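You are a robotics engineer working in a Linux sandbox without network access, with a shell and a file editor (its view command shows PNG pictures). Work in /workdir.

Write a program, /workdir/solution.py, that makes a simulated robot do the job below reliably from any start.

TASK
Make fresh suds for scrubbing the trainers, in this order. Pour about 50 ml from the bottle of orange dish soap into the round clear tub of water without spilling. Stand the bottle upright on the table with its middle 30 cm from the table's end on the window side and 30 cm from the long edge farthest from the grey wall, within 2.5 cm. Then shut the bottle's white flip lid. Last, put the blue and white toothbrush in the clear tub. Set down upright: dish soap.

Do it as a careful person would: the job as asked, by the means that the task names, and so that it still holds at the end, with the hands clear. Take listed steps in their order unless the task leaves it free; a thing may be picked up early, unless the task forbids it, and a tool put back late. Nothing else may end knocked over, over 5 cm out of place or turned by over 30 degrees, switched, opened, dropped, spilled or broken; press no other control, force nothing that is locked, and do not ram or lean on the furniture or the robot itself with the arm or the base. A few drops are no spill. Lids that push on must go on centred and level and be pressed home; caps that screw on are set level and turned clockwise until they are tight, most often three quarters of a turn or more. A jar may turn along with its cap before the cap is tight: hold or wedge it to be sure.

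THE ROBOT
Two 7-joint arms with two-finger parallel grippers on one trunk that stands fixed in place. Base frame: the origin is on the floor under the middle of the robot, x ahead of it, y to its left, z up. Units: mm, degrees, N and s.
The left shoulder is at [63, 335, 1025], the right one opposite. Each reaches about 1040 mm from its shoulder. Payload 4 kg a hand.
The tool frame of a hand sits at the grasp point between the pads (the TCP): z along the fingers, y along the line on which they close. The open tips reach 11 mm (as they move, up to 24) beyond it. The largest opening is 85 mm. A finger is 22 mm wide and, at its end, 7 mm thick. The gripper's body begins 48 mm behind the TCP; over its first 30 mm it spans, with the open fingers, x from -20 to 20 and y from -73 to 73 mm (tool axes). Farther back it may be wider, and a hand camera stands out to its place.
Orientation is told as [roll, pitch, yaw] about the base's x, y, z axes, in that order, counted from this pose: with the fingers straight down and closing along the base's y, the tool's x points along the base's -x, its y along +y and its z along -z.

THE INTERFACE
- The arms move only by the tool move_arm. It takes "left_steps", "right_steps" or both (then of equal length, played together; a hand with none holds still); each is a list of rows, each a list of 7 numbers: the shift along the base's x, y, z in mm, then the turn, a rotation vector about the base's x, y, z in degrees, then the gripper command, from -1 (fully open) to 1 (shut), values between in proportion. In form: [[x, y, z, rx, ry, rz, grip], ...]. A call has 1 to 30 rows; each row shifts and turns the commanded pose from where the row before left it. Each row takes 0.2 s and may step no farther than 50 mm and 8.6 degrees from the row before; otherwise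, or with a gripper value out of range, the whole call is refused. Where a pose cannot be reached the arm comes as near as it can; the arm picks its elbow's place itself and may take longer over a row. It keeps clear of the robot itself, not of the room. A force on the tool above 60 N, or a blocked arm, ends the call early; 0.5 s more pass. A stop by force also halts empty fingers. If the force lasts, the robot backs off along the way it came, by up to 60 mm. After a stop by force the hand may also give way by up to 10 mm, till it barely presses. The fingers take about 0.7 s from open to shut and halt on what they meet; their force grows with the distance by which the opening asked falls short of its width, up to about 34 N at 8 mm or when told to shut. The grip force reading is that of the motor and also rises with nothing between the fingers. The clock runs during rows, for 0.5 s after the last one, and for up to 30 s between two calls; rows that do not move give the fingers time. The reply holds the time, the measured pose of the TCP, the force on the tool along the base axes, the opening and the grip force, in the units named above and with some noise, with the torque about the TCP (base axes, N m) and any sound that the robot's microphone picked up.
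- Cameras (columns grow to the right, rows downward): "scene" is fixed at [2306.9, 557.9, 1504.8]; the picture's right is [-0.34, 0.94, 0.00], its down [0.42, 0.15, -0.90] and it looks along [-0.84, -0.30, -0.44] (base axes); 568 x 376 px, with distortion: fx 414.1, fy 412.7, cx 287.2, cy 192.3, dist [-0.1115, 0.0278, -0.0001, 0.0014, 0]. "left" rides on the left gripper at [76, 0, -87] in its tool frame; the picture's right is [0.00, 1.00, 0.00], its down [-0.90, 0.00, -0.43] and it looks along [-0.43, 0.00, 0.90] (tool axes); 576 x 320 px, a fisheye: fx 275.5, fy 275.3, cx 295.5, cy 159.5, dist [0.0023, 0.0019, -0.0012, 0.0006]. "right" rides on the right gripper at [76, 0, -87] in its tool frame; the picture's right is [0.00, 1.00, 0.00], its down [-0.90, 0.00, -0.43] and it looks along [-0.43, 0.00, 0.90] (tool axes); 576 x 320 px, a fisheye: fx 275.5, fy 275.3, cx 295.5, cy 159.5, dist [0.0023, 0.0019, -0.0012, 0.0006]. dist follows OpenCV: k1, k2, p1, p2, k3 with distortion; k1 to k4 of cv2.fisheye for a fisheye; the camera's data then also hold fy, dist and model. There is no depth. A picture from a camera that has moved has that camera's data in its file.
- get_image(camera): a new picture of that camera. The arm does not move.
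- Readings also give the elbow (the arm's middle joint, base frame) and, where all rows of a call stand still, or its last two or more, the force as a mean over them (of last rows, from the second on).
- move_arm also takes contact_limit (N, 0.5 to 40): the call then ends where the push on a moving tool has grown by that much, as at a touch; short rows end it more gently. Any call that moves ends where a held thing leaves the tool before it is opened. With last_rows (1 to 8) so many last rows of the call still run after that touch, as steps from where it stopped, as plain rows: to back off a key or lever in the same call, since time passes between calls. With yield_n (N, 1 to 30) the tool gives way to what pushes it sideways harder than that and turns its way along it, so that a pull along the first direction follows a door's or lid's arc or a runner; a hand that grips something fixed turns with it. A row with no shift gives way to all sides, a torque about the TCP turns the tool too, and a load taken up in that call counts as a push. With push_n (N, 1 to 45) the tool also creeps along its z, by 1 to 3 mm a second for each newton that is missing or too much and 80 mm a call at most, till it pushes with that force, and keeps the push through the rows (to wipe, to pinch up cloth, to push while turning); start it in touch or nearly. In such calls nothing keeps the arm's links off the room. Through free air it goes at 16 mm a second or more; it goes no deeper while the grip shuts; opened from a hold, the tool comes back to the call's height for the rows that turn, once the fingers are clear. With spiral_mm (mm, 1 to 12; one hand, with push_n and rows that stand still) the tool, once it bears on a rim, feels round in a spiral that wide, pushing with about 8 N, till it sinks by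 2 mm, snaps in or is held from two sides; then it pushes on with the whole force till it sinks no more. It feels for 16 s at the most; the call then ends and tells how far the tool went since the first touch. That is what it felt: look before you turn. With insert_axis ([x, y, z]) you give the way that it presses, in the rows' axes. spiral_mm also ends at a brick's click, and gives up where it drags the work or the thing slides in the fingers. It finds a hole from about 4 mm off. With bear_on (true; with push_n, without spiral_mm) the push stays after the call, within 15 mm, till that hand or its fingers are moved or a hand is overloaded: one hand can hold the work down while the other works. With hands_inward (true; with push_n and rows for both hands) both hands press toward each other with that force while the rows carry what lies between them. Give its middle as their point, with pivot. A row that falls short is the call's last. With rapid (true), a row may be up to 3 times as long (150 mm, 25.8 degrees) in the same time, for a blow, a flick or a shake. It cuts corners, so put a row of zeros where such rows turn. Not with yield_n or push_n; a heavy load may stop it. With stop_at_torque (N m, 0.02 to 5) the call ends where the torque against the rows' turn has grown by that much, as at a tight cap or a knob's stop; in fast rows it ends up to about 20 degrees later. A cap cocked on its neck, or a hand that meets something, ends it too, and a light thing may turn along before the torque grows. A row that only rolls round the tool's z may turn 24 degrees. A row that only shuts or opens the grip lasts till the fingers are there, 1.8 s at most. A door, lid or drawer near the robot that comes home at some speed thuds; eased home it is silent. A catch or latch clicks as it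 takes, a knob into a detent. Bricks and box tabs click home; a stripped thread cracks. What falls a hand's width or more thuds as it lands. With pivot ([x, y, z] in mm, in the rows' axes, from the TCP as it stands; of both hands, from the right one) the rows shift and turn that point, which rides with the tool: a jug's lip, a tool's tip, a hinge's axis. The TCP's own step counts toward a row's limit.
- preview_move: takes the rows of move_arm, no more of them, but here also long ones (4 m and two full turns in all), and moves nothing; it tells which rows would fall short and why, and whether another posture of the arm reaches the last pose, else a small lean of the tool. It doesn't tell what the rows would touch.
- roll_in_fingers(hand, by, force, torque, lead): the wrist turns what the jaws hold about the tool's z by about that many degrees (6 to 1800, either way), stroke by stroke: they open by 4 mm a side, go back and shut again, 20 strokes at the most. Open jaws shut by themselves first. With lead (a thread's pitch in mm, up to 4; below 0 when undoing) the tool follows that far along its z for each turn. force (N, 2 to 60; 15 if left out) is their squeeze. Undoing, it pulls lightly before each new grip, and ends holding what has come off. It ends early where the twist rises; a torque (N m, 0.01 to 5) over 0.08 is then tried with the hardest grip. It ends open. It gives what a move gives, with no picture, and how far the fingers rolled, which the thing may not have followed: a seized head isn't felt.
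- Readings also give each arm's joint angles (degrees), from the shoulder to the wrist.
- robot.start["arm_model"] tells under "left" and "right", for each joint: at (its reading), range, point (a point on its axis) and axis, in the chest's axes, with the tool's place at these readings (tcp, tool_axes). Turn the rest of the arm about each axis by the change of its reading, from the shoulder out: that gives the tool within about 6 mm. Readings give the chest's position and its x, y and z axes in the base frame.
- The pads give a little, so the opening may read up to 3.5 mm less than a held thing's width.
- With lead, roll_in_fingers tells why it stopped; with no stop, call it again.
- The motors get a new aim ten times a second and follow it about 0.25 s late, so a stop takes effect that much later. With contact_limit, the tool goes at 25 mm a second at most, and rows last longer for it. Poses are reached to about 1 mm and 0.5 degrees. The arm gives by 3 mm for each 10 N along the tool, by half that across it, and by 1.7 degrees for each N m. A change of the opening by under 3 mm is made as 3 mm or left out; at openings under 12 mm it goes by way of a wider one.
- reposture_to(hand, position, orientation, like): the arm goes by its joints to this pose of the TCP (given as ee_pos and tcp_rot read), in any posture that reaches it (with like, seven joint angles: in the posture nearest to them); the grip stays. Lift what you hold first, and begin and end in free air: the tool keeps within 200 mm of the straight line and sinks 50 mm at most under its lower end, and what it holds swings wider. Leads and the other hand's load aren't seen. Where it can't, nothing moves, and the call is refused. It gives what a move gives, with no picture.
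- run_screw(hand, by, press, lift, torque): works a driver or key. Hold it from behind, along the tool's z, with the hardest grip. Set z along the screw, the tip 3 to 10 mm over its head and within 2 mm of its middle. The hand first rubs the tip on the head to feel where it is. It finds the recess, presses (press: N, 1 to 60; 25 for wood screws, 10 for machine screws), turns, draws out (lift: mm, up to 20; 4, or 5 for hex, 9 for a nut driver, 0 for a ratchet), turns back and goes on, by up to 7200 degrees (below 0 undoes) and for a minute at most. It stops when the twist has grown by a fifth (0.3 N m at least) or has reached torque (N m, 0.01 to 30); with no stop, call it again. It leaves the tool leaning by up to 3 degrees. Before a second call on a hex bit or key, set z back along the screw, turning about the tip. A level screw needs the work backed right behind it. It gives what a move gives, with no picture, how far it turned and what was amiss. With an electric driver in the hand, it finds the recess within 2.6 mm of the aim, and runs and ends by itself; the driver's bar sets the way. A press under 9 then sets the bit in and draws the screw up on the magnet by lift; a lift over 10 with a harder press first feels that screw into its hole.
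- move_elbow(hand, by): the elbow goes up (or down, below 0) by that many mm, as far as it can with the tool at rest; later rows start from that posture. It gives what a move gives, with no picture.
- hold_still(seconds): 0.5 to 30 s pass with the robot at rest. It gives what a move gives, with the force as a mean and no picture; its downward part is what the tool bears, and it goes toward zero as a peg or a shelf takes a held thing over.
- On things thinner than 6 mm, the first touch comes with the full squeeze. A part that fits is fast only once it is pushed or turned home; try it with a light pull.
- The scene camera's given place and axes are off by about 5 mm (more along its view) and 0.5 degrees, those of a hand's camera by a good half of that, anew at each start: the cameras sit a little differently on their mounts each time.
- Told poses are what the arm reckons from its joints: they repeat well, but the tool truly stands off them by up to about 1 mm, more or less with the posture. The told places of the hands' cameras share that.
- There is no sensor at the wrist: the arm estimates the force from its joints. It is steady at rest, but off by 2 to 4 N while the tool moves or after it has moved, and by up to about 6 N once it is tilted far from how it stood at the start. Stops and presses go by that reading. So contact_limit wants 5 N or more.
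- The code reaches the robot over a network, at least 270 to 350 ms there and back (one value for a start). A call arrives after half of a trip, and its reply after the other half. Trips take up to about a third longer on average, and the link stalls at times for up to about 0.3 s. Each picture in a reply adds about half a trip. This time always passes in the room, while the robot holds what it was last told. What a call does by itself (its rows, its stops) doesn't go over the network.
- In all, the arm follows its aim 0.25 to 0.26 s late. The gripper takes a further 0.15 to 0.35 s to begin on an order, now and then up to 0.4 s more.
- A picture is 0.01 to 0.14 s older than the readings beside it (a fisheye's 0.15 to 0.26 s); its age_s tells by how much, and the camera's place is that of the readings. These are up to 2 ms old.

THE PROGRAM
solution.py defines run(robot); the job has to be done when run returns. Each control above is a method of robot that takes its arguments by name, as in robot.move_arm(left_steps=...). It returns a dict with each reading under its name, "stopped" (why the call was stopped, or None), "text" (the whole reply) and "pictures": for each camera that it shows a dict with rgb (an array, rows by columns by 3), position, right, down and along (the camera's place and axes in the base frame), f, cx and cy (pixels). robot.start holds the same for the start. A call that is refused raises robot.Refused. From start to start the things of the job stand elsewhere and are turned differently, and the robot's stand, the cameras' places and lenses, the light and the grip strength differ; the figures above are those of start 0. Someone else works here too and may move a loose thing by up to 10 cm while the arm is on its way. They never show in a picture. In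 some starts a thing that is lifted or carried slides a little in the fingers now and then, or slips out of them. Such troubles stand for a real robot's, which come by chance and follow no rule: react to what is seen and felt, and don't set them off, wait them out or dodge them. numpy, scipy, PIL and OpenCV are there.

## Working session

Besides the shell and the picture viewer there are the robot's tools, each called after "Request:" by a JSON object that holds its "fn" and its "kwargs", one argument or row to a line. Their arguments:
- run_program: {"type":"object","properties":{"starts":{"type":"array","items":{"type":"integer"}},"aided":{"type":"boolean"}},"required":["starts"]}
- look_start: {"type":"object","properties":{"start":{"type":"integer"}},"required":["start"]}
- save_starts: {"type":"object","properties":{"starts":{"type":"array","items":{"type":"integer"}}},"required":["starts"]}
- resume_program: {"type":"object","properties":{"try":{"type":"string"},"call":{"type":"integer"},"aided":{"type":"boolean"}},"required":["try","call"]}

Start 0 reads:
time: 0.0
left_ee_pos: [350.4, 136.6, 1207.1]
left_tcp_rot: [0.0, 0.2, 0.0]
left_force: [0.0, 0.0, 0.0]
left_moment: [0.0, 0.0, 0.0]
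left_width: 85.1
left_gripper_force: 0.1
left_joint angles: [29.2, 6.2, -4.9, 70.4, 0.4, 103.7, 145.9]
left_elbow: [101.9, 312.9, 1443.0]
right_ee_pos: [423.1, -179.2, 1116.5]
right_tcp_rot: [0.1, 0.0, 0.0]
right_force: [0.0, 0.0, 0.0]
right_moment: [0.0, 0.0, 0.0]
right_width: 85.1
right_gripper_force: 0.1
right_joint angles: [-12.1, 15.8, -46.9, 80.3, 11.4, 88.8, 146.1]
right_elbow: [165.9, -360.1, 1431.0]
chest position: [-0.0, -0.1, 1024.8]
chest axes: [[1.0, 0.0, 0.0], [0.0, 1.0, 0.0], [0.0, 0.0, 1.0]]
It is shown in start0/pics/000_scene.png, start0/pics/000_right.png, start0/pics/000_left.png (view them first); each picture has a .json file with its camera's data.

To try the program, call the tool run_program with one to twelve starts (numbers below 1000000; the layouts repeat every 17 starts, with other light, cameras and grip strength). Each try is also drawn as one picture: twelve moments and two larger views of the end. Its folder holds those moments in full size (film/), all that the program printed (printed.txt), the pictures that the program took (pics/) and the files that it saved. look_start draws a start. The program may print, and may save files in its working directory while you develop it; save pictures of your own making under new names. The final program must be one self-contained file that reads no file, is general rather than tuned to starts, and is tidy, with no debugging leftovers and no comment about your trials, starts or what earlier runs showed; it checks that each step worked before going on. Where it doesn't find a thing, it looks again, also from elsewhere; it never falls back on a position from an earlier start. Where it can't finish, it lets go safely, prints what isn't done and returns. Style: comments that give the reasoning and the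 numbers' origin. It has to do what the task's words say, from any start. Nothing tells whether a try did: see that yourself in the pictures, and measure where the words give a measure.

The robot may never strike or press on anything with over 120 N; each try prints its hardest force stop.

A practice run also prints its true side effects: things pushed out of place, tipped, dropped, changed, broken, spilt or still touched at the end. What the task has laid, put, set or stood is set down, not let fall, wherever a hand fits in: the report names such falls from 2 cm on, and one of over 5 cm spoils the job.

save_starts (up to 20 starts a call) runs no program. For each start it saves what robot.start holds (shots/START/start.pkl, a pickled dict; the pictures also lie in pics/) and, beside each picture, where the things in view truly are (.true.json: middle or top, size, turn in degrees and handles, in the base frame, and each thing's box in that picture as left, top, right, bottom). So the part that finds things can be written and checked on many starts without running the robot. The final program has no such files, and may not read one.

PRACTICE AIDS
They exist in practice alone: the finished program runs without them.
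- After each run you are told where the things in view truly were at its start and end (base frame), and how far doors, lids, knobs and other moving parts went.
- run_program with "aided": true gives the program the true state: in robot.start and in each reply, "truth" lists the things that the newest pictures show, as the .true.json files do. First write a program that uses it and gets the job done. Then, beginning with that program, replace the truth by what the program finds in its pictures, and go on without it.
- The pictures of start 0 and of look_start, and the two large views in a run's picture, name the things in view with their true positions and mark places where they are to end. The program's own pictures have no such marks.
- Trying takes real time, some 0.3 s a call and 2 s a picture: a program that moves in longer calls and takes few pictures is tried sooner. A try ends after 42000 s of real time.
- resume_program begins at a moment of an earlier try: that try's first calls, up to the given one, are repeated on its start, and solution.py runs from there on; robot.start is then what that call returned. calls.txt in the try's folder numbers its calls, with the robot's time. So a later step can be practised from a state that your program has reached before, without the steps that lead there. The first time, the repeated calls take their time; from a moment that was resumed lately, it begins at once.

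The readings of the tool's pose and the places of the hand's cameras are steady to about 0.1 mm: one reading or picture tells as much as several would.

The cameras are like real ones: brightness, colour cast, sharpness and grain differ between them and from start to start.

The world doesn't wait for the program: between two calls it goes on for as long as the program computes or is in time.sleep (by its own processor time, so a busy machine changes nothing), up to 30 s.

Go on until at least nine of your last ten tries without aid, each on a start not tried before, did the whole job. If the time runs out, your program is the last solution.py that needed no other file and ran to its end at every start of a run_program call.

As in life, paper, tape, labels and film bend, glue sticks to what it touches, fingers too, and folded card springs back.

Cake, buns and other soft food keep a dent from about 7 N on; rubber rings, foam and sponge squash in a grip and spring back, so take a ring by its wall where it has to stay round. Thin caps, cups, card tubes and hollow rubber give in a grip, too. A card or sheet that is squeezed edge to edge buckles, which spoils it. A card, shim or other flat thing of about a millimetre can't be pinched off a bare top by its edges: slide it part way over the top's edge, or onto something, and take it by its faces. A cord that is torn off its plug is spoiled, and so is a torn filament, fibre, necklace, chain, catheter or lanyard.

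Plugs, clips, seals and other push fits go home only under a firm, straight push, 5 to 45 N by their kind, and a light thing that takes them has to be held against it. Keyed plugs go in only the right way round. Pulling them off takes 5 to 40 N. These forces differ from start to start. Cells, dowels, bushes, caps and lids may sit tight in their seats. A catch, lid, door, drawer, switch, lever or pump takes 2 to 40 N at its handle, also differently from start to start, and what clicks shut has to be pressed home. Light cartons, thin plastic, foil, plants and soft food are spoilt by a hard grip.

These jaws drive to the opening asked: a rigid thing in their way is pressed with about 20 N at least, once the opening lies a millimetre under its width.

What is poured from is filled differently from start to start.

```bash
cd /workdir; ls -laR . | head -50; cat start0/pics/*.json; nproc; free -g; python3 -c "import cv2, scipy, numpy; print(cv2.__version__, scipy.__version__, numpy.__version__)"; pip list 2>/dev/null
```

```text
.:
total 16
drwxr-xr-x  4 agent agent 4096 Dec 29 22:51 .
drwxr-xr-x 22 root  root  4096 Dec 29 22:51 ..
drwxr-xr-x  2 agent agent 4096 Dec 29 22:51 pics
drwxr-xr-x  3 agent agent 4096 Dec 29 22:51 start0

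./pics:
total 8
drwxr-xr-x 2 agent agent 4096 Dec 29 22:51 .
drwxr-xr-x 4 agent agent 4096 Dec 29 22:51 ..

./start0:
total 12
drwxr-xr-x 3 agent agent 4096 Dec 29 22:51 .
drwxr-xr-x 4 agent agent 4096 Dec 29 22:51 ..
drwxr-xr-x 2 agent agent 4096 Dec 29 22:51 pics

./start0/pics:
total 896
drwxr-xr-x 2 agent agent   4096 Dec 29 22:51 .
drwxr-xr-x 3 agent agent   4096 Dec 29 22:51 ..
-rw-r--r-- 1 agent agent    266 Jan  1  1970 000_left.json
-rw-r--r-- 1 agent agent 261696 Jan  1  1970 000_left.png
-rw-r--r-- 1 agent agent    269 Jan  1  1970 000_right.json
-rw-r--r-- 1 agent agent 272468 Jan  1  1970 000_right.png
-rw-r--r-- 1 agent agent    275 Jan  1  1970 000_scene.json
-rw-r--r-- 1 agent agent 356555 Jan  1  1970 000_scene.png
{"position": [274.8, 135.3, 1293.7], "right": [0.0009, 1.0, 0.0011], "down": [0.9042, -0.0012, 0.427], "along": [0.427, 0.0007, -0.9042], "f": 275.5, "cx": 295.5, "cy": 159.5, "fy": 275.3, "dist": [0.0023, 0.0019, -0.0012, 0.0006], "model": "fisheye", "age_s": 0.24}{"position": [346.3, -179.6, 1203.4], "right": [0.0014, 1.0, 0.0016], "down": [0.9029, -0.002, 0.4298], "along": [0.4298, 0.0008, -0.9029], "f": 275.5, "cx": 295.5, "cy": 159.5, "fy": 275.3, "dist": [0.0023, 0.0019, -0.0012, 0.0006], "model": "fisheye", "age_s": 0.217}{"position": [2306.9, 557.9, 1504.8], "right": [-0.3375, 0.9413, 0.0], "down": [0.4151, 0.1488, -0.8975], "along": [-0.8449, -0.303, -0.4409], "f": 414.1, "cx": 287.2, "cy": 192.3, "fy": 412.7, "dist": [-0.1115, 0.0278, -0.0001, 0.0014, 0], "model": "radial", "age_s": 0.088}2
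               total        used        free      shared  buff/cache   available
Mem:               3           0           3           0           0           3
Swap:              0           0           0
4.12.0 1.16.1 2.3.5
```

View /workdir/start0/pics/000_scene.png

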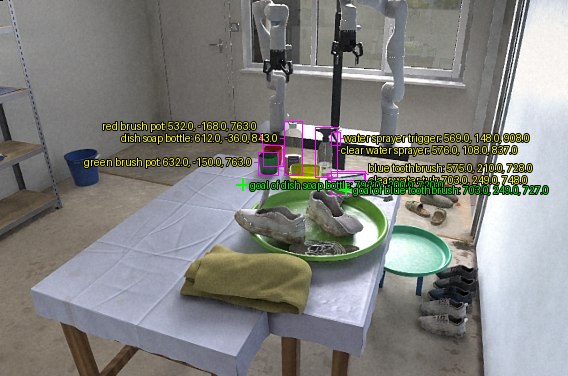

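View /workdir/start0/pics/000_right.png

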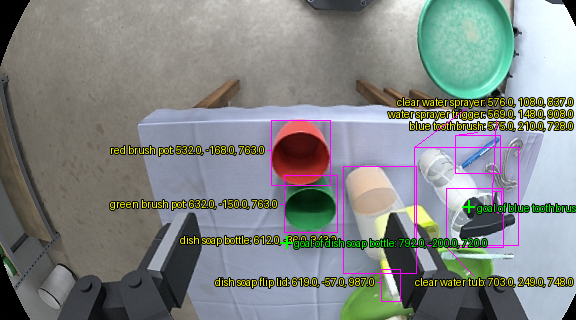

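View /workdir/start0/pics/000_left.png

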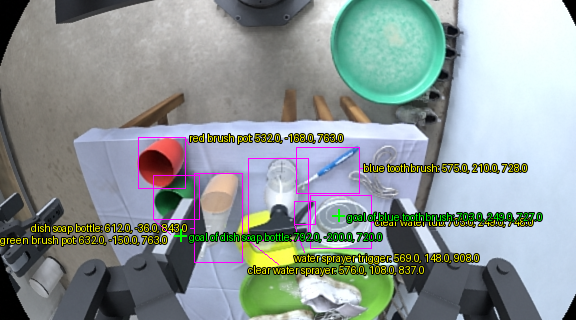

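Request:
{"fn": "save_starts", "kwargs": {
  "starts": [0,1,2,3,4,5,6,7,8,9,10,11,12,13,14,15,16]
}}

```text
shots/0: start.pkl, pics/000_scene.true.json, pics/000_right.true.json, pics/000_left.true.json
shots/1: start.pkl, pics/000_scene.true.json, pics/000_right.true.json, pics/000_left.true.json
shots/2: start.pkl, pics/000_scene.true.json, pics/000_right.true.json, pics/000_left.true.json
shots/3: start.pkl, pics/000_scene.true.json, pics/000_right.true.json, pics/000_left.true.json
shots/4: start.pkl, pics/000_scene.true.json, pics/000_right.true.json, pics/000_left.true.json
shots/5: start.pkl, pics/000_scene.true.json, pics/000_right.true.json, pics/000_left.true.json
shots/6: start.pkl, pics/000_scene.true.json, pics/000_right.true.json, pics/000_left.true.json
start 7: the simulator could not run this start; take another
shots/8: start.pkl, pics/000_scene.true.json, pics/000_right.true.json, pics/000_left.true.json
shots/9: start.pkl, pics/000_scene.true.json, pics/000_right.true.json, pics/000_left.true.json
shots/10: start.pkl, pics/000_scene.true.json, pics/000_right.true.json, pics/000_left.true.json
shots/11: start.pkl, pics/000_scene.true.json, pics/000_right.true.json, pics/000_left.true.json
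shots/12: start.pkl, pics/000_scene.true.json, pics/000_right.true.json, pics/000_left.true.json
shots/13: start.pkl, pics/000_scene.true.json, pics/000_right.true.json, pics/000_left.true.json
shots/14: start.pkl, pics/000_scene.true.json, pics/000_right.true.json, pics/000_left.true.json
shots/15: start.pkl, pics/000_scene.true.json, pics/000_right.true.json, pics/000_left.true.json
shots/16: start.pkl, pics/000_scene.true.json, pics/000_right.true.json, pics/000_left.true.json
```

```bash
cd /workdir; ls shots/0/pics; cat shots/0/pics/000_scene.true.json; echo; cat shots/0/pics/000_left.true.json; echo; python3 -c "
import pickle
s=pickle.load(open('shots/0/start.pkl','rb'))
for k,v in s.items():
    if k=='pictures':
        for c,p in v.items(): print(c,{a:(b if a!='rgb' else b.shape) for a,b in p.items()})
    else: print(k,repr(v))
"
```

```text
000_left.json
000_left.png
000_left.true.json
000_right.json
000_right.png
000_right.true.json
000_scene.json
000_scene.png
000_scene.true.json
{"time_s": 0.0, "things": [{"name": "dish soap bottle", "centre": [612.0, -36.0, 843.0], "size": [84.0, 54.0, 247.0], "yaw": -72.0, "tilt": 0, "foot_top_z": [720.0, 967.0], "box": [284, 121, 302, 175]}, {"name": "clear water tub", "centre": [703.0, 249.0, 748.0], "size": [140.0, 136.0, 57.0], "yaw": -180.0, "tilt": 0, "foot_top_z": [720.0, 777.0], "box": [331, 171, 365, 194]}, {"name": "shoe washing table", "top": [997.0, -15.0, 720.0], "size": [990.0, 950.0], "yaw": -180.0}, {"name": "dish soap flip lid", "centre": [619.0, -57.0, 987.0], "handles": [[619.0, -59.0, 1005.0]], "moves": "turns", "axis": [0.95, 0.31, 0.0], "pivot": [618.0, -54.0, 968.0], "now": 88.0, "shut_open": [0.0, 150.0]}, {"name": "blue toothbrush", "centre": [575.0, 210.0, 728.0], "size": [184.0, 14.0, 16.0],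 "yaw": -52.0, "tilt": 0, "foot_top_z": [720.0, 737.0], "box": [327, 173, 364, 180]}, {"name": "water sprayer trigger", "centre": [569.0, 148.0, 908.0], "handles": [[568.0, 156.0, 898.0]], "moves": "turns", "axis": [-0.98, -0.17, 0.0], "pivot": [572.0, 133.0, 932.0], "now": -0.0, "shut_open": [0.0, 24.0], "box": [331, 132, 340, 145]}, {"name": "red brush pot", "centre": [532.0, -168.0, 763.0], "size": [94.0, 92.0, 85.0], "yaw": -180.0, "tilt": 0, "foot_top_z": [720.0, 805.0], "box": [263, 145, 283, 166]}, {"name": "green brush pot", "centre": [632.0, -150.0, 763.0], "size": [94.0, 92.0, 85.0], "yaw": -180.0, "tilt": 0, "foot_top_z": [720.0, 805.0], "box": [258, 152, 278, 175]}, {"name": "clear water sprayer", "centre": [576.0, 108.0, 837.0], "size": [98.0, 67.0, 233.0], "yaw": -80.0, "tilt": 0, "foot_top_z": [720.0, 953.0], "box": [315, 127, 337, 177]}]}
{"time_s": 0.0, "things": [{"name": "dish soap bottle", "centre": [612.0, -36.0, 843.0], "size": [84.0, 54.0, 247.0], "yaw": -72.0, "tilt": 0, "foot_top_z": [720.0, 967.0], "box": [194, 173, 242, 262]}, {"name": "clear water tub", "centre": [703.0, 249.0, 748.0], "size": [140.0, 136.0, 57.0], "yaw": -180.0, "tilt": 0, "foot_top_z": [720.0, 777.0], "box": [310, 195, 371, 248]}, {"name": "shoe washing table", "top": [997.0, -15.0, 720.0], "size": [990.0, 950.0], "yaw": -180.0}, {"name": "dish soap flip lid", "centre": [619.0, -57.0, 987.0], "handles": [[619.0, -59.0, 1005.0]], "moves": "turns", "axis": [0.95, 0.31, 0.0], "pivot": [618.0, -54.0, 968.0], "now": 88.0, "shut_open": [0.0, 150.0]}, {"name": "blue toothbrush", "centre": [575.0, 210.0, 728.0], "size": [184.0, 14.0, 16.0], "yaw": -52.0, "tilt": 0, "foot_top_z": [720.0, 737.0], "box": [296, 147, 359, 193]}, {"name": "water sprayer trigger", "centre": [569.0, 148.0,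 908.0], "handles": [[568.0, 156.0, 898.0]], "moves": "turns", "axis": [-0.98, -0.17, 0.0], "pivot": [572.0, 133.0, 932.0], "now": -0.0, "shut_open": [0.0, 24.0], "box": [294, 201, 315, 224]}, {"name": "red brush pot", "centre": [532.0, -168.0, 763.0], "size": [94.0, 92.0, 85.0], "yaw": -180.0, "tilt": 0, "foot_top_z": [720.0, 805.0], "box": [138, 137, 185, 188]}, {"name": "green brush pot", "centre": [632.0, -150.0, 763.0], "size": [94.0, 92.0, 85.0], "yaw": -180.0, "tilt": 0, "foot_top_z": [720.0, 805.0], "box": [153, 175, 199, 219]}, {"name": "clear water sprayer", "centre": [576.0, 108.0, 837.0], "size": [98.0, 67.0, 233.0], "yaw": -80.0, "tilt": 0, "foot_top_z": [720.0, 953.0], "box": [248, 158, 308, 240]}]}
stopped None
text 'time: 0.0\nleft_ee_pos: [350.4, 136.6, 1207.1]\nleft_tcp_rot: [0.0, 0.2, 0.0]\nleft_force: [0.0, 0.0, 0.0]\nleft_moment: [0.0, 0.0, 0.0]\nleft_width: 85.1\nleft_gripper_force: 0.1\nleft_joint angles: [29.2, 6.2, -4.9, 70.4, 0.4, 103.7, 145.9]\nleft_elbow: [101.9, 312.9, 1443.0]\nright_ee_pos: [423.1, -179.2, 1116.5]\nright_tcp_rot: [0.1, 0.0, 0.0]\nright_force: [0.0, 0.0, 0.0]\nright_moment: [0.0, 0.0, 0.0]\nright_width: 85.1\nright_gripper_force: 0.1\nright_joint angles: [-12.1, 15.8, -46.9, 80.3, 11.4, 88.8, 146.1]\nright_elbow: [165.9, -360.1, 1431.0]\nchest position: [-0.0, -0.1, 1024.8]\nchest axes: [[1.0, 0.0, 0.0], [0.0, 1.0, 0.0], [0.0, 0.0, 1.0]]'
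time 0.0
left_ee_pos [350.4, 136.6, 1207.1]
left_tcp_rot [0.0, 0.2, 0.0]
left_force [0.0, 0.0, 0.0]
left_moment [0.0, 0.0, 0.0]
left_width 85.1
left_gripper_force 0.1
left_joint angles [29.2, 6.2, -4.9, 70.4, 0.4, 103.7, 145.9]
left_elbow [101.9, 312.9, 1443.0]
right_ee_pos [423.1, -179.2, 1116.5]
right_tcp_rot [0.1, 0.0, 0.0]
right_force [0.0, 0.0, 0.0]
right_moment [0.0, 0.0, 0.0]
right_width 85.1
right_gripper_force 0.1
right_joint angles [-12.1, 15.8, -46.9, 80.3, 11.4, 88.8, 146.1]
right_elbow [165.9, -360.1, 1431.0]
chest position [-0.0, -0.1, 1024.8]
chest axes [[1.0, 0.0, 0.0], [0.0, 1.0, 0.0], [0.0, 0.0, 1.0]]
scene {'position': array([2306.9,  557.9, 1504.8]), 'right': array([-0.3375,  0.9413,  0.    ]), 'down': array([ 0.4151,  0.1488, -0.8975]), 'along': array([-0.8449, -0.303 , -0.4409]), 'f': 414.1, 'cx': 287.2, 'cy': 192.3, 'fy': 412.7, 'dist': array([-1.115e-01,  2.780e-02, -1.000e-04,  1.400e-03,  0.000e+00]), 'model': 'radial', 'age_s': 0.088, 'rgb': (376, 568, 3)}
right {'position': array([ 346.3, -179.6, 1203.4]), 'right': array([0.0014, 1.    , 0.0016]), 'down': array([ 0.9029, -0.002 ,  0.4298]), 'along': array([ 4.298e-01,  8.000e-04, -9.029e-01]), 'f': 275.5, 'cx': 295.5, 'cy': 159.5, 'fy': 275.3, 'dist': array([ 0.0023,  0.0019, -0.0012,  0.0006]), 'model': 'fisheye', 'age_s': 0.217, 'rgb': (320, 576, 3)}
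left {'position': array([ 274.8,  135.3, 1293.7]), 'right': array([9.0e-04, 1.0e+00, 1.1e-03]), 'down': array([ 0.9042, -0.0012,  0.427 ]), 'along': array([ 4.270e-01,  7.000e-04, -9.042e-01]), 'f': 275.5, 'cx': 295.5, 'cy': 159.5, 'fy': 275.3, 'dist': array([ 0.0023,  0.0019, -0.0012,  0.0006]), 'model': 'fisheye', 'age_s': 0.24, 'rgb': (320, 576, 3)}
arm_model {'left': {'at': [29.21, 6.19, -4.95, 70.36, 0.45, 103.66, 145.94], 'range': [[-175.0, 175.0], [-126.0, 126.0], [-175.0, 175.0], [2.0, 145.0], [-175.0, 175.0], [-117.0, 117.0], [-175.0, 175.0]], 'point': [[60.0, 330.0, -128.4], [62.6, 334.7, 0.0], [85.5, 329.2, 209.2], [101.8, 312.8, 418.4], [266.2, 194.2, 467.0], [351.6, 136.5, 491.6], [350.8, 136.4, 324.2]], 'axis': [[0.0, 0.0, -1.0], [0.488, 0.8728, 0.0], [0.0941, -0.0526, 0.9942], [0.561, 0.8278, -0.0093], [0.8063, -0.5438, 0.2329], [0.5595, 0.8288, -0.0017], [-0.0037, 0.0004, -1.0]], 'slides': [False, False, False, False, False, False, False], 'tcp': [350.3, 136.5, 182.1], 'tool_axes': [[-1.0, -0.0006, 0.0037], [-0.0006, 1.0, 0.0004], [-0.0037, 0.0004, -1.0]]}, 'right': {'at': [-12.09, 15.81, -46.87, 80.25, 11.4, 88.82, 146.08], 'range': [[-175.0, 175.0], [-126.0, 126.0], [-175.0, 175.0], [2.0, 145.0], [-175.0, 175.0], [-117.0, 117.0], [-175.0, 175.0]], 'point': [[60.0, -330.0, -128.4], [58.9, -335.3, 0.0], [113.6, -353.5, 202.4], [166.2, -360.3, 406.1], [335.6, -238.8, 403.1], [423.4, -179.6, 400.9], [423.2, -179.3, 233.4]], 'axis': [[0.0, 0.0, 1.0], [0.2095, 0.9778, 0.0], [-0.2664, 0.0571, -0.9622], [-0.5434, 0.8156, 0.1988], [-0.8297, -0.5578, 0.0207], [-0.5579, 0.8299, 0.0012], [0.0007, -0.001, 1.0]], 'slides': [False, False, False, False, False, False, False], 'tcp': [423.1, -179.2, 91.4], 'tool_axes': [[-1.0, 0.0002, 0.0007], [0.0002, 1.0, 0.001], [-0.0007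, 0.001, -1.0]]}}
```

```bash
cd /workdir; mkdir -p dev; cat > dev/tab.py <<'E'
import json,glob,pickle,sys
import numpy as np
for d in sorted(glob.glob('shots/*'),key=lambda s:int(s.split('/')[1])):
    T={}
    for c in ['scene','left','right']:
        for t in json.load(open(f'{d}/pics/000_{c}.true.json'))['things']: T[t['name']]=t
    s=pickle.load(open(d+'/start.pkl','rb'))
    print(d, s['left_ee_pos'], s['left_tcp_rot'], s['right_ee_pos'],s['right_tcp_rot'], s['chest position'], s['pictures']['scene']['position'], s['pictures']['scene']['rgb'].shape, s['pictures']['left']['rgb'].shape, s['pictures']['left']['f'])
    for n,t in sorted(T.items()):
        print('   ',n,{k:v for k,v in t.items() if k not in('name','box','moves','shut_open','tilt')})
E
python3 dev/tab.py
```

```text
shots/0 [350.4, 136.6, 1207.1] [0.0, 0.2, 0.0] [423.1, -179.2, 1116.5] [0.1, 0.0, 0.0] [-0.0, -0.1, 1024.8] [2306.9  557.9 1504.8] (376, 568, 3) (320, 576, 3) 275.5
    blue toothbrush {'centre': [575.0, 210.0, 728.0], 'size': [184.0, 14.0, 16.0], 'yaw': -52.0, 'foot_top_z': [720.0, 737.0]}
    clear water sprayer {'centre': [576.0, 108.0, 837.0], 'size': [98.0, 67.0, 233.0], 'yaw': -80.0, 'foot_top_z': [720.0, 953.0]}
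    clear water tub {'centre': [703.0, 249.0, 748.0], 'size': [140.0, 136.0, 57.0], 'yaw': -180.0, 'foot_top_z': [720.0, 777.0]}
    dish soap bottle {'centre': [612.0, -36.0, 843.0], 'size': [84.0, 54.0, 247.0], 'yaw': -72.0, 'foot_top_z': [720.0, 967.0]}
    dish soap flip lid {'centre': [619.0, -57.0, 987.0], 'handles': [[619.0, -59.0, 1005.0]], 'axis': [0.95, 0.31, 0.0], 'pivot': [618.0, -54.0, 968.0], 'now': 88.0}
    green brush pot {'centre': [632.0, -150.0, 763.0], 'size': [94.0, 92.0, 85.0], 'yaw': -180.0, 'foot_top_z': [720.0, 805.0]}
    red brush pot {'centre': [532.0, -168.0, 763.0], 'size': [94.0, 92.0, 85.0], 'yaw': -180.0, 'foot_top_z': [720.0, 805.0]}
    shoe washing table {'top': [997.0, -15.0, 720.0], 'size': [990.0, 950.0], 'yaw': -180.0}
    water sprayer trigger {'centre': [569.0, 148.0, 908.0], 'handles': [[568.0, 156.0, 898.0]], 'axis': [-0.98, -0.17, 0.0], 'pivot': [572.0, 133.0, 932.0], 'now': -0.0}
shots/1 [417.9, 192.0, 1152.3] [0.0, 0.0, -0.1] [430.6, -160.9, 1116.3] [0.0, 0.0, 0.0] [0.1, 0.2, 1024.7] [2151.5   55.1 1167. ] (376, 568, 3) (320, 576, 3) 275.5
    blue toothbrush {'centre': [504.0, 265.0, 728.0], 'size': [184.0, 14.0, 16.0], 'yaw': -92.0, 'foot_top_z': [720.0, 737.0]}
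    clear water sprayer {'centre': [576.0, 108.0, 837.0], 'size': [98.0, 67.0, 233.0], 'yaw': -80.0, 'foot_top_z': [720.0, 953.0]}
    clear water tub {'centre': [703.0, 249.0, 748.0], 'size': [140.0, 136.0, 57.0], 'yaw': 180.0, 'foot_top_z': [720.0, 777.0]}
    dish soap bottle {'centre': [796.0, -109.0, 843.0], 'size': [84.0, 54.0, 247.0], 'yaw': -72.0, 'foot_top_z': [720.0, 967.0]}
    dish soap flip lid {'centre': [803.0, -130.0, 987.0], 'handles': [[803.0, -132.0, 1005.0]], 'axis': [0.95, 0.31, 0.0], 'pivot': [802.0, -127.0, 968.0], 'now': 88.0}
    green brush pot {'centre': [632.0, -150.0, 763.0], 'size': [94.0, 92.0, 85.0], 'yaw': 180.0, 'foot_top_z': [720.0, 805.0]}
    red brush pot {'centre': [532.0, -168.0, 763.0], 'size': [94.0, 92.0, 85.0], 'yaw': 180.0, 'foot_top_z': [720.0, 805.0]}
    shoe washing table {'top': [997.0, -15.0, 720.0], 'size': [990.0, 950.0], 'yaw': 180.0}
    water sprayer trigger {'centre': [569.0, 148.0, 908.0], 'handles': [[568.0, 156.0, 898.0]], 'axis': [-0.98, -0.17, 0.0], 'pivot': [572.0, 132.0, 932.0], 'now': -0.0}
shots/2 [382.5, 255.5, 1195.2] [0.0, 0.1, 0.1] [365.6, -87.4, 1150.0] [0.1, 0.0, -0.1] [-0.1, -0.2, 1024.9] [ 2.1706e+03 -8.0000e-01  1.2554e+03] (376, 568, 3) (320, 576, 3) 275.5
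    blue toothbrush {'centre': [602.0, 368.0, 729.0], 'size': [184.0, 14.0, 16.0], 'yaw': 111.0, 'foot_top_z': [719.0, 739.0]}
    clear water sprayer {'centre': [626.0, 208.0, 837.0], 'size': [98.0, 67.0, 233.0], 'yaw': -80.0, 'foot_top_z': [720.0, 953.0]}
    clear water tub {'centre': [753.0, 349.0, 748.0], 'size': [140.0, 136.0, 57.0], 'yaw': 180.0, 'foot_top_z': [720.0, 777.0]}
    dish soap bottle {'centre': [653.0, 90.0, 843.0], 'size': [84.0, 54.0, 247.0], 'yaw': -72.0, 'foot_top_z': [720.0, 967.0]}
    dish soap flip lid {'centre': [660.0, 69.0, 987.0], 'handles': [[660.0, 67.0, 1005.0]], 'axis': [0.95, 0.31, 0.0], 'pivot': [659.0, 72.0, 968.0], 'now': 88.0}
    shoe washing table {'top': [1047.0, 85.0, 720.0], 'size': [990.0, 950.0], 'yaw': 180.0}
    water sprayer trigger {'centre': [619.0, 248.0, 908.0], 'handles': [[618.0, 256.0, 898.0]], 'axis': [-0.98, -0.17, 0.0], 'pivot': [622.0, 232.0, 932.0], 'now': -0.0}
shots/3 [319.6, 196.8, 1221.8] [0.0, 0.1, -0.1] [453.3, -72.9, 1116.1] [0.0, 0.0, 0.1] [-0.0, -0.0, 1024.9] [2209.8  146.6 1224.5] (376, 568, 3) (320, 576, 3) 275.5
    blue toothbrush {'centre': [656.0, 460.0, 728.0], 'size': [184.0, 14.0, 16.0], 'yaw': 41.0, 'foot_top_z': [720.0, 737.0]}
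    clear water sprayer {'centre': [676.0, 158.0, 837.0], 'size': [98.0, 67.0, 233.0], 'yaw': -80.0, 'foot_top_z': [720.0, 953.0]}
    clear water tub {'centre': [803.0, 299.0, 748.0], 'size': [140.0, 136.0, 57.0], 'yaw': 180.0, 'foot_top_z': [720.0, 777.0]}
    dish soap bottle {'centre': [633.0, 23.0, 843.0], 'size': [84.0, 54.0, 247.0], 'yaw': -72.0, 'foot_top_z': [720.0, 967.0]}
    dish soap flip lid {'centre': [640.0, 2.0, 987.0], 'handles': [[640.0, 0.0, 1005.0]], 'axis': [0.95, 0.31, 0.0], 'pivot': [639.0, 5.0, 968.0], 'now': 88.0}
    red brush pot {'centre': [632.0, -118.0, 763.0], 'size': [94.0, 92.0, 85.0], 'yaw': 180.0, 'foot_top_z': [720.0, 805.0]}
    water sprayer trigger {'centre': [669.0, 198.0, 908.0], 'handles': [[668.0, 206.0, 898.0]], 'axis': [-0.98, -0.17, 0.0], 'pivot': [672.0, 182.0, 932.0], 'now': -0.0}
shots/4 [438.1, 138.8, 1141.5] [0.2, -0.2, 0.0] [349.5, -139.4, 1173.6] [0.0, 0.0, 0.0] [-0.1, 0.1, 1024.7] [2047.2  480.2 1239.6] (376, 568, 3) (320, 576, 3) 275.5
    blue toothbrush {'centre': [592.0, 204.0, 728.0], 'size': [184.0, 14.0, 16.0], 'yaw': -48.0, 'foot_top_z': [720.0, 737.0]}
    clear water sprayer {'centre': [626.0, 58.0, 837.0], 'size': [98.0, 67.0, 233.0], 'yaw': -80.0, 'foot_top_z': [720.0, 953.0]}
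    clear water tub {'centre': [753.0, 199.0, 748.0], 'size': [140.0, 136.0, 57.0], 'yaw': 180.0, 'foot_top_z': [720.0, 777.0]}
    dish soap bottle {'centre': [788.0, -159.0, 843.0], 'size': [84.0, 54.0, 247.0], 'yaw': -72.0, 'foot_top_z': [720.0, 967.0]}
    dish soap flip lid {'centre': [795.0, -180.0, 987.0], 'handles': [[795.0, -182.0, 1005.0]], 'axis': [0.95, 0.31, 0.0], 'pivot': [794.0, -177.0, 968.0], 'now': 88.0}
    shoe washing table {'top': [1047.0, -65.0, 720.0], 'size': [990.0, 950.0], 'yaw': 180.0}
    water sprayer trigger {'centre': [619.0, 98.0, 908.0], 'handles': [[618.0, 106.0, 898.0]], 'axis': [-0.98, -0.17, 0.0], 'pivot': [622.0, 82.0, 932.0], 'now': -0.0}
shots/5 [419.2, 188.6, 1116.4] [0.0, 0.0, -0.1] [355.9, -121.3, 1205.7] [0.0, 0.0, -0.1] [-0.0, 0.1, 1024.8] [2108.2  117.3 1442.6] (376, 568, 3) (320, 576, 3) 275.5
    blue toothbrush {'centre': [579.0, 292.0, 730.0], 'size': [184.0, 14.0, 16.0], 'yaw': 75.0, 'foot_top_z': [719.0, 741.0]}
    clear water sprayer {'centre': [626.0, 108.0, 837.0], 'size': [98.0, 67.0, 233.0], 'yaw': -80.0, 'foot_top_z': [720.0, 953.0]}
    clear water tub {'centre': [753.0, 249.0, 748.0], 'size': [140.0, 136.0, 57.0], 'yaw': 180.0, 'foot_top_z': [720.0, 777.0]}
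    dish soap bottle {'centre': [790.0, -96.0, 843.0], 'size': [84.0, 54.0, 247.0], 'yaw': -72.0, 'foot_top_z': [720.0, 967.0]}
    dish soap flip lid {'centre': [797.0, -117.0, 987.0], 'handles': [[797.0, -119.0, 1005.0]], 'axis': [0.95, 0.31, 0.0], 'pivot': [796.0, -114.0, 968.0], 'now': 88.0}
    shoe washing table {'top': [1047.0, -15.0, 720.0], 'size': [990.0, 950.0], 'yaw': 180.0}
    water sprayer trigger {'centre': [619.0, 148.0, 908.0], 'handles': [[618.0, 156.0, 898.0]], 'axis': [-0.98, -0.17, 0.0], 'pivot': [622.0, 132.0, 932.0], 'now': -0.0}
shots/6 [377.1, 262.7, 1141.7] [0.0, 0.0, -0.1] [362.1, -104.3, 1155.9] [-0.1, 0.0, -0.2] [-0.1, -0.0, 1024.8] [2067.5  306.8 1322.7] (376, 568, 3) (320, 576, 3) 275.5
    blue toothbrush {'centre': [538.0, 285.0, 731.0], 'size': [184.0, 14.0, 16.0], 'yaw': -92.0, 'foot_top_z': [718.0, 744.0]}
    clear water sprayer {'centre': [576.0, 108.0, 837.0], 'size': [98.0, 67.0, 233.0], 'yaw': -80.0, 'foot_top_z': [720.0, 953.0]}
    clear water tub {'centre': [703.0, 249.0, 748.0], 'size': [140.0, 136.0, 57.0], 'yaw': 180.0, 'foot_top_z': [720.0, 777.0]}
    dish soap bottle {'centre': [641.0, 7.0, 843.0], 'size': [84.0, 54.0, 247.0], 'yaw': -72.0, 'foot_top_z': [720.0, 967.0]}
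    dish soap flip lid {'centre': [648.0, -14.0, 987.0], 'handles': [[648.0, -16.0, 1005.0]], 'axis': [0.95, 0.31, 0.0], 'pivot': [647.0, -11.0, 968.0], 'now': 88.0}
    red brush pot {'centre': [532.0, -168.0, 763.0], 'size': [94.0, 92.0, 85.0], 'yaw': 180.0, 'foot_top_z': [720.0, 805.0]}
    shoe washing table {'top': [997.0, -15.0, 720.0], 'size': [990.0, 950.0], 'yaw': 180.0}
    water sprayer trigger {'centre': [569.0, 148.0, 908.0], 'handles': [[568.0, 156.0, 898.0]], 'axis': [-0.98, -0.17, 0.0], 'pivot': [572.0, 132.0, 932.0], 'now': -0.0}
shots/8 [344.1, 151.3, 1181.9] [-0.1, 0.3, 0.4] [356.8, -118.4, 1194.3] [0.0, 0.0, 0.1] [0.2, 0.1, 1024.8] [2092.6  252.  1204. ] (376, 568, 3) (320, 576, 3) 275.5
    blue toothbrush {'centre': [581.0, 366.0, 728.0], 'size': [184.0, 14.0, 16.0], 'yaw': 34.0, 'foot_top_z': [720.0, 737.0]}
    clear water sprayer {'centre': [576.0, 58.0, 837.0], 'size': [98.0, 67.0, 233.0], 'yaw': -80.0, 'foot_top_z': [720.0, 953.0]}
    clear water tub {'centre': [703.0, 199.0, 748.0], 'size': [140.0, 136.0, 57.0], 'yaw': 180.0, 'foot_top_z': [720.0, 777.0]}
    dish soap bottle {'centre': [641.0, -43.0, 843.0], 'size': [84.0, 54.0, 247.0], 'yaw': -72.0, 'foot_top_z': [720.0, 967.0]}
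    dish soap flip lid {'centre': [648.0, -64.0, 987.0], 'handles': [[648.0, -66.0, 1005.0]], 'axis': [0.95, 0.31, 0.0], 'pivot': [647.0, -61.0, 968.0], 'now': 88.0}
    shoe washing table {'top': [997.0, -65.0, 720.0], 'size': [990.0, 950.0], 'yaw': 180.0}
    water sprayer trigger {'centre': [569.0, 98.0, 908.0], 'handles': [[568.0, 106.0, 898.0]], 'axis': [-0.98, -0.17, 0.0], 'pivot': [572.0, 82.0, 932.0], 'now': -0.0}
shots/9 [403.0, 364.6, 1182.5] [0.0, 0.0, 0.0] [456.2, -52.3, 1161.2] [0.0, 0.1, 0.0] [-0.1, -0.1, 1024.7] [1896.7  685.3 1452.4] (376, 568, 3) (320, 576, 3) 275.5
    blue toothbrush {'centre': [546.0, 356.0, 728.0], 'size': [184.0, 14.0, 16.0], 'yaw': 127.0, 'foot_top_z': [720.0, 737.0]}
    clear water sprayer {'centre': [576.0, 208.0, 837.0], 'size': [98.0, 67.0, 233.0], 'yaw': -80.0, 'foot_top_z': [720.0, 953.0]}
    clear water tub {'centre': [703.0, 349.0, 748.0], 'size': [140.0, 136.0, 57.0], 'yaw': 180.0, 'foot_top_z': [720.0, 777.0]}
    dish soap bottle {'centre': [599.0, 72.0, 843.0], 'size': [84.0, 54.0, 247.0], 'yaw': -72.0, 'foot_top_z': [720.0, 967.0]}
    dish soap flip lid {'centre': [606.0, 51.0, 987.0], 'handles': [[606.0, 49.0, 1005.0]], 'axis': [0.95, 0.31, 0.0], 'pivot': [605.0, 54.0, 968.0], 'now': 88.0}
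    green brush pot {'centre': [632.0, -50.0, 763.0], 'size': [94.0, 92.0, 85.0], 'yaw': 180.0, 'foot_top_z': [720.0, 805.0]}
    red brush pot {'centre': [532.0, -68.0, 763.0], 'size': [94.0, 92.0, 85.0], 'yaw': 180.0, 'foot_top_z': [720.0, 805.0]}
    shoe washing table {'top': [997.0, 85.0, 720.0], 'size': [990.0, 950.0], 'yaw': 180.0}
    water sprayer trigger {'centre': [569.0, 248.0, 908.0], 'handles': [[568.0, 256.0, 898.0]], 'axis': [-0.98, -0.17, 0.0], 'pivot': [572.0, 232.0, 932.0], 'now': -0.0}
shots/10 [353.7, 128.5, 1158.9] [0.1, 0.0, 0.0] [423.7, -180.5, 1135.8] [0.1, 0.2, -0.1] [-0.1, 0.1, 1024.9] [2268.4  664.7 1591. ] (376, 568, 3) (320, 576, 3) 275.5
    blue toothbrush {'centre': [626.0, 210.0, 728.0], 'size': [184.0, 14.0, 16.0], 'yaw': -52.0, 'foot_top_z': [720.0, 737.0]}
    clear water sprayer {'centre': [626.0, 108.0, 837.0], 'size': [98.0, 67.0, 233.0], 'yaw': -80.0, 'foot_top_z': [720.0, 953.0]}
    clear water tub {'centre': [753.0, 249.0, 748.0], 'size': [140.0, 136.0, 57.0], 'yaw': 180.0, 'foot_top_z': [720.0, 777.0]}
    dish soap bottle {'centre': [783.0, -76.0, 843.0], 'size': [84.0, 54.0, 247.0], 'yaw': -72.0, 'foot_top_z': [720.0, 967.0]}
    dish soap flip lid {'centre': [790.0, -97.0, 987.0], 'handles': [[790.0, -99.0, 1005.0]], 'axis': [0.95, 0.31, 0.0], 'pivot': [789.0, -94.0, 968.0], 'now': 88.0}
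    red brush pot {'centre': [582.0, -168.0, 763.0], 'size': [94.0, 92.0, 85.0], 'yaw': 180.0, 'foot_top_z': [720.0, 805.0]}
    shoe washing table {'top': [1047.0, -15.0, 720.0], 'size': [990.0, 950.0], 'yaw': 180.0}
    water sprayer trigger {'centre': [619.0, 148.0, 908.0], 'handles': [[618.0, 156.0, 898.0]], 'axis': [-0.98, -0.17, 0.0], 'pivot': [622.0, 132.0, 932.0], 'now': -0.0}
shots/11 [412.2, 203.1, 1116.4] [0.0, -0.1, -0.1] [434.0, -151.6, 1116.3] [0.0, 0.0, -0.1] [-0.0, 0.0, 1024.8] [1826.4  777.9 1269.4] (376, 568, 3) (320, 576, 3) 275.5
    blue toothbrush {'centre': [576.0, 210.0, 728.0], 'size': [184.0, 14.0, 16.0], 'yaw': -52.0, 'foot_top_z': [720.0, 737.0]}
    clear water sprayer {'centre': [576.0, 108.0, 837.0], 'size': [98.0, 67.0, 233.0], 'yaw': -80.0, 'foot_top_z': [720.0, 953.0]}
    clear water tub {'centre': [703.0, 249.0, 748.0], 'size': [140.0, 136.0, 57.0], 'yaw': 180.0, 'foot_top_z': [720.0, 777.0]}
    dish soap bottle {'centre': [599.0, -19.0, 843.0], 'size': [84.0, 54.0, 247.0], 'yaw': -72.0, 'foot_top_z': [720.0, 967.0]}
    dish soap flip lid {'centre': [606.0, -40.0, 987.0], 'handles': [[606.0, -42.0, 1005.0]], 'axis': [0.95, 0.31, 0.0], 'pivot': [605.0, -37.0, 968.0], 'now': 88.0}
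    green brush pot {'centre': [632.0, -150.0, 763.0], 'size': [94.0, 92.0, 85.0], 'yaw': 180.0, 'foot_top_z': [720.0, 805.0]}
    red brush pot {'centre': [532.0, -168.0, 763.0], 'size': [94.0, 92.0, 85.0], 'yaw': 180.0, 'foot_top_z': [720.0, 805.0]}
    shoe washing table {'top': [997.0, -15.0, 720.0], 'size': [990.0, 950.0], 'yaw': 180.0}
    water sprayer trigger {'centre': [569.0, 148.0, 908.0], 'handles': [[568.0, 156.0, 898.0]], 'axis': [-0.98, -0.17, 0.0], 'pivot': [572.0, 132.0, 932.0], 'now': -0.0}
shots/12 [423.9, 177.7, 1141.6] [0.0, -0.1, -0.1] [350.4, -136.7, 1166.3] [0.0, 0.0, -0.1] [0.0, 0.1, 1024.8] [2135.2 -101.  1202.6] (376, 568, 3) (320, 576, 3) 275.5
    blue toothbrush {'centre': [567.0, 343.0, 728.0], 'size': [184.0, 14.0, 16.0], 'yaw': 13.0, 'foot_top_z': [720.0, 737.0]}
    clear water sprayer {'centre': [576.0, 8.0, 837.0], 'size': [98.0, 67.0, 233.0], 'yaw': -80.0, 'foot_top_z': [720.0, 953.0]}
    clear water tub {'centre': [703.0, 149.0, 748.0], 'size': [140.0, 136.0, 57.0], 'yaw': 180.0, 'foot_top_z': [720.0, 777.0]}
    dish soap bottle {'centre': [610.0, -117.0, 843.0], 'size': [84.0, 54.0, 247.0], 'yaw': -72.0, 'foot_top_z': [720.0, 967.0]}
    dish soap flip lid {'centre': [617.0, -138.0, 987.0], 'handles': [[617.0, -140.0, 1005.0]], 'axis': [0.95, 0.31, 0.0], 'pivot': [616.0, -135.0, 968.0], 'now': 88.0}
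    shoe washing table {'top': [997.0, -115.0, 720.0], 'size': [990.0, 950.0], 'yaw': 180.0}
    water sprayer trigger {'centre': [569.0, 48.0, 908.0], 'handles': [[568.0, 56.0, 898.0]], 'axis': [-0.98, -0.17, 0.0], 'pivot': [572.0, 32.0, 932.0], 'now': -0.0}
shots/13 [333.4, 174.5, 1224.7] [0.0, 0.0, 0.0] [419.5, -187.9, 1116.3] [0.0, 0.0, 0.0] [-0.1, -0.1, 1024.9] [2121.7 -193.  1192.5] (376, 568, 3) (320, 576, 3) 275.5
    blue toothbrush {'centre': [597.0, 418.0, 728.0], 'size': [184.0, 14.0, 16.0], 'yaw': 29.0, 'foot_top_z': [720.0, 737.0]}
    clear water sprayer {'centre': [576.0, 108.0, 837.0], 'size': [98.0, 67.0, 233.0], 'yaw': -80.0, 'foot_top_z': [720.0, 953.0]}
    clear water tub {'centre': [703.0, 249.0, 748.0], 'size': [140.0, 136.0, 57.0], 'yaw': 180.0, 'foot_top_z': [720.0, 777.0]}
    dish soap bottle {'centre': [792.0, -135.0, 843.0], 'size': [84.0, 54.0, 247.0], 'yaw': -72.0, 'foot_top_z': [720.0, 967.0]}
    dish soap flip lid {'centre': [799.0, -156.0, 987.0], 'handles': [[799.0, -158.0, 1005.0]], 'axis': [0.95, 0.31, 0.0], 'pivot': [798.0, -153.0, 968.0], 'now': 88.0}
    green brush pot {'centre': [632.0, -150.0, 763.0], 'size': [94.0, 92.0, 85.0], 'yaw': 180.0, 'foot_top_z': [720.0, 805.0]}
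    red brush pot {'centre': [532.0, -168.0, 763.0], 'size': [94.0, 92.0, 85.0], 'yaw': 180.0, 'foot_top_z': [720.0, 805.0]}
    shoe washing table {'top': [997.0, -15.0, 720.0], 'size': [990.0, 950.0], 'yaw': 180.0}
    water sprayer trigger {'centre': [569.0, 148.0, 908.0], 'handles': [[568.0, 156.0, 898.0]], 'axis': [-0.98, -0.17, 0.0], 'pivot': [572.0, 132.0, 932.0], 'now': -0.0}
shots/14 [424.5, 176.4, 1148.5] [0.0, 0.1, 0.0] [352.7, -129.3, 1183.7] [0.1, 0.0, 0.0] [-0.0, -0.0, 1024.8] [2000.5  546.4 1420.3] (376, 568, 3) (320, 576, 3) 275.5
    blue toothbrush {'centre': [667.0, 226.0, 730.0], 'size': [184.0, 14.0, 16.0], 'yaw': 88.0, 'foot_top_z': [719.0, 740.0]}
    clear water sprayer {'centre': [676.0, 58.0, 837.0], 'size': [98.0, 67.0, 233.0], 'yaw': -80.0, 'foot_top_z': [720.0, 953.0]}
    clear water tub {'centre': [803.0, 199.0, 748.0], 'size': [140.0, 136.0, 57.0], 'yaw': 180.0, 'foot_top_z': [720.0, 777.0]}
    dish soap bottle {'centre': [705.0, -79.0, 843.0], 'size': [84.0, 54.0, 247.0], 'yaw': -72.0, 'foot_top_z': [720.0, 967.0]}
    dish soap flip lid {'centre': [712.0, -100.0, 987.0], 'handles': [[712.0, -102.0, 1005.0]], 'axis': [0.95, 0.31, 0.0], 'pivot': [711.0, -97.0, 968.0], 'now': 88.0}
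    shoe washing table {'top': [1097.0, -65.0, 720.0], 'size': [990.0, 950.0], 'yaw': 180.0}
    water sprayer trigger {'centre': [669.0, 98.0, 908.0], 'handles': [[668.0, 106.0, 898.0]], 'axis': [-0.98, -0.17, 0.0], 'pivot': [672.0, 82.0, 932.0], 'now': -0.0}
shots/15 [356.0, 121.7, 1205.5] [0.0, 0.0, 0.0] [349.0, -141.2, 1187.0] [0.0, -0.1, -0.1] [0.1, 0.0, 1024.7] [1885.3  739.2 1197.8] (376, 568, 3) (320, 576, 3) 275.5
    blue toothbrush {'centre': [591.0, 204.0, 728.0], 'size': [184.0, 14.0, 16.0], 'yaw': -51.0, 'foot_top_z': [720.0, 737.0]}
    clear water tub {'centre': [753.0, 199.0, 748.0], 'size': [140.0, 136.0, 57.0], 'yaw': 180.0, 'foot_top_z': [720.0, 777.0]}
    dish soap bottle {'centre': [793.0, -130.0, 843.0], 'size': [84.0, 54.0, 247.0], 'yaw': -72.0, 'foot_top_z': [720.0, 967.0]}
    dish soap flip lid {'centre': [800.0, -151.0, 987.0], 'handles': [[800.0, -153.0, 1005.0]], 'axis': [0.95, 0.31, 0.0], 'pivot': [799.0, -148.0, 968.0], 'now': 88.0}
    shoe washing table {'top': [1047.0, -65.0, 720.0], 'size': [990.0, 950.0], 'yaw': 180.0}
    water sprayer trigger {'centre': [619.0, 98.0, 908.0], 'handles': [[618.0, 106.0, 898.0]], 'axis': [-0.98, -0.17, 0.0], 'pivot': [622.0, 82.0, 932.0], 'now': -0.0}
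shots/16 [415.7, 196.0, 1116.1] [0.0, 0.0, -0.1] [354.8, -125.9, 1178.6] [0.1, -0.1, -0.2] [-0.1, -0.0, 1024.7] [2166.7 -115.  1275. ] (376, 568, 3) (320, 576, 3) 275.5
    blue toothbrush {'centre': [608.0, 222.0, 730.0], 'size': [184.0, 14.0, 16.0], 'yaw': -94.0, 'foot_top_z': [718.0, 742.0]}
    clear water sprayer {'centre': [626.0, 58.0, 837.0], 'size': [98.0, 67.0, 233.0], 'yaw': -80.0, 'foot_top_z': [720.0, 953.0]}
    clear water tub {'centre': [753.0, 199.0, 748.0], 'size': [140.0, 136.0, 57.0], 'yaw': 180.0, 'foot_top_z': [720.0, 777.0]}
    dish soap bottle {'centre': [661.0, -76.0, 843.0], 'size': [84.0, 54.0, 247.0], 'yaw': -72.0, 'foot_top_z': [720.0, 967.0]}
    dish soap flip lid {'centre': [668.0, -97.0, 987.0], 'handles': [[668.0, -99.0, 1005.0]], 'axis': [0.95, 0.31, 0.0], 'pivot': [667.0, -94.0, 968.0], 'now': 88.0}
    shoe washing table {'top': [1047.0, -65.0, 720.0], 'size': [990.0, 950.0], 'yaw': 180.0}
    water sprayer trigger {'centre': [619.0, 98.0, 908.0], 'handles': [[618.0, 106.0, 898.0]], 'axis': [-0.98, -0.17, 0.0], 'pivot': [622.0, 82.0, 932.0], 'now': -0.0}
```

```bash
cd /workdir; python3 -c "
import cv2,numpy as np
for c in ['scene','left','right']:
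    im=cv2.imread(f'shots/0/pics/000_{c}.png')
    cv2.imwrite(f'dev/big_{c}.png',cv2.resize(im,None,fx=3,fy=3,interpolation=cv2.INTER_CUBIC))
"
```

```text
(no output)
```

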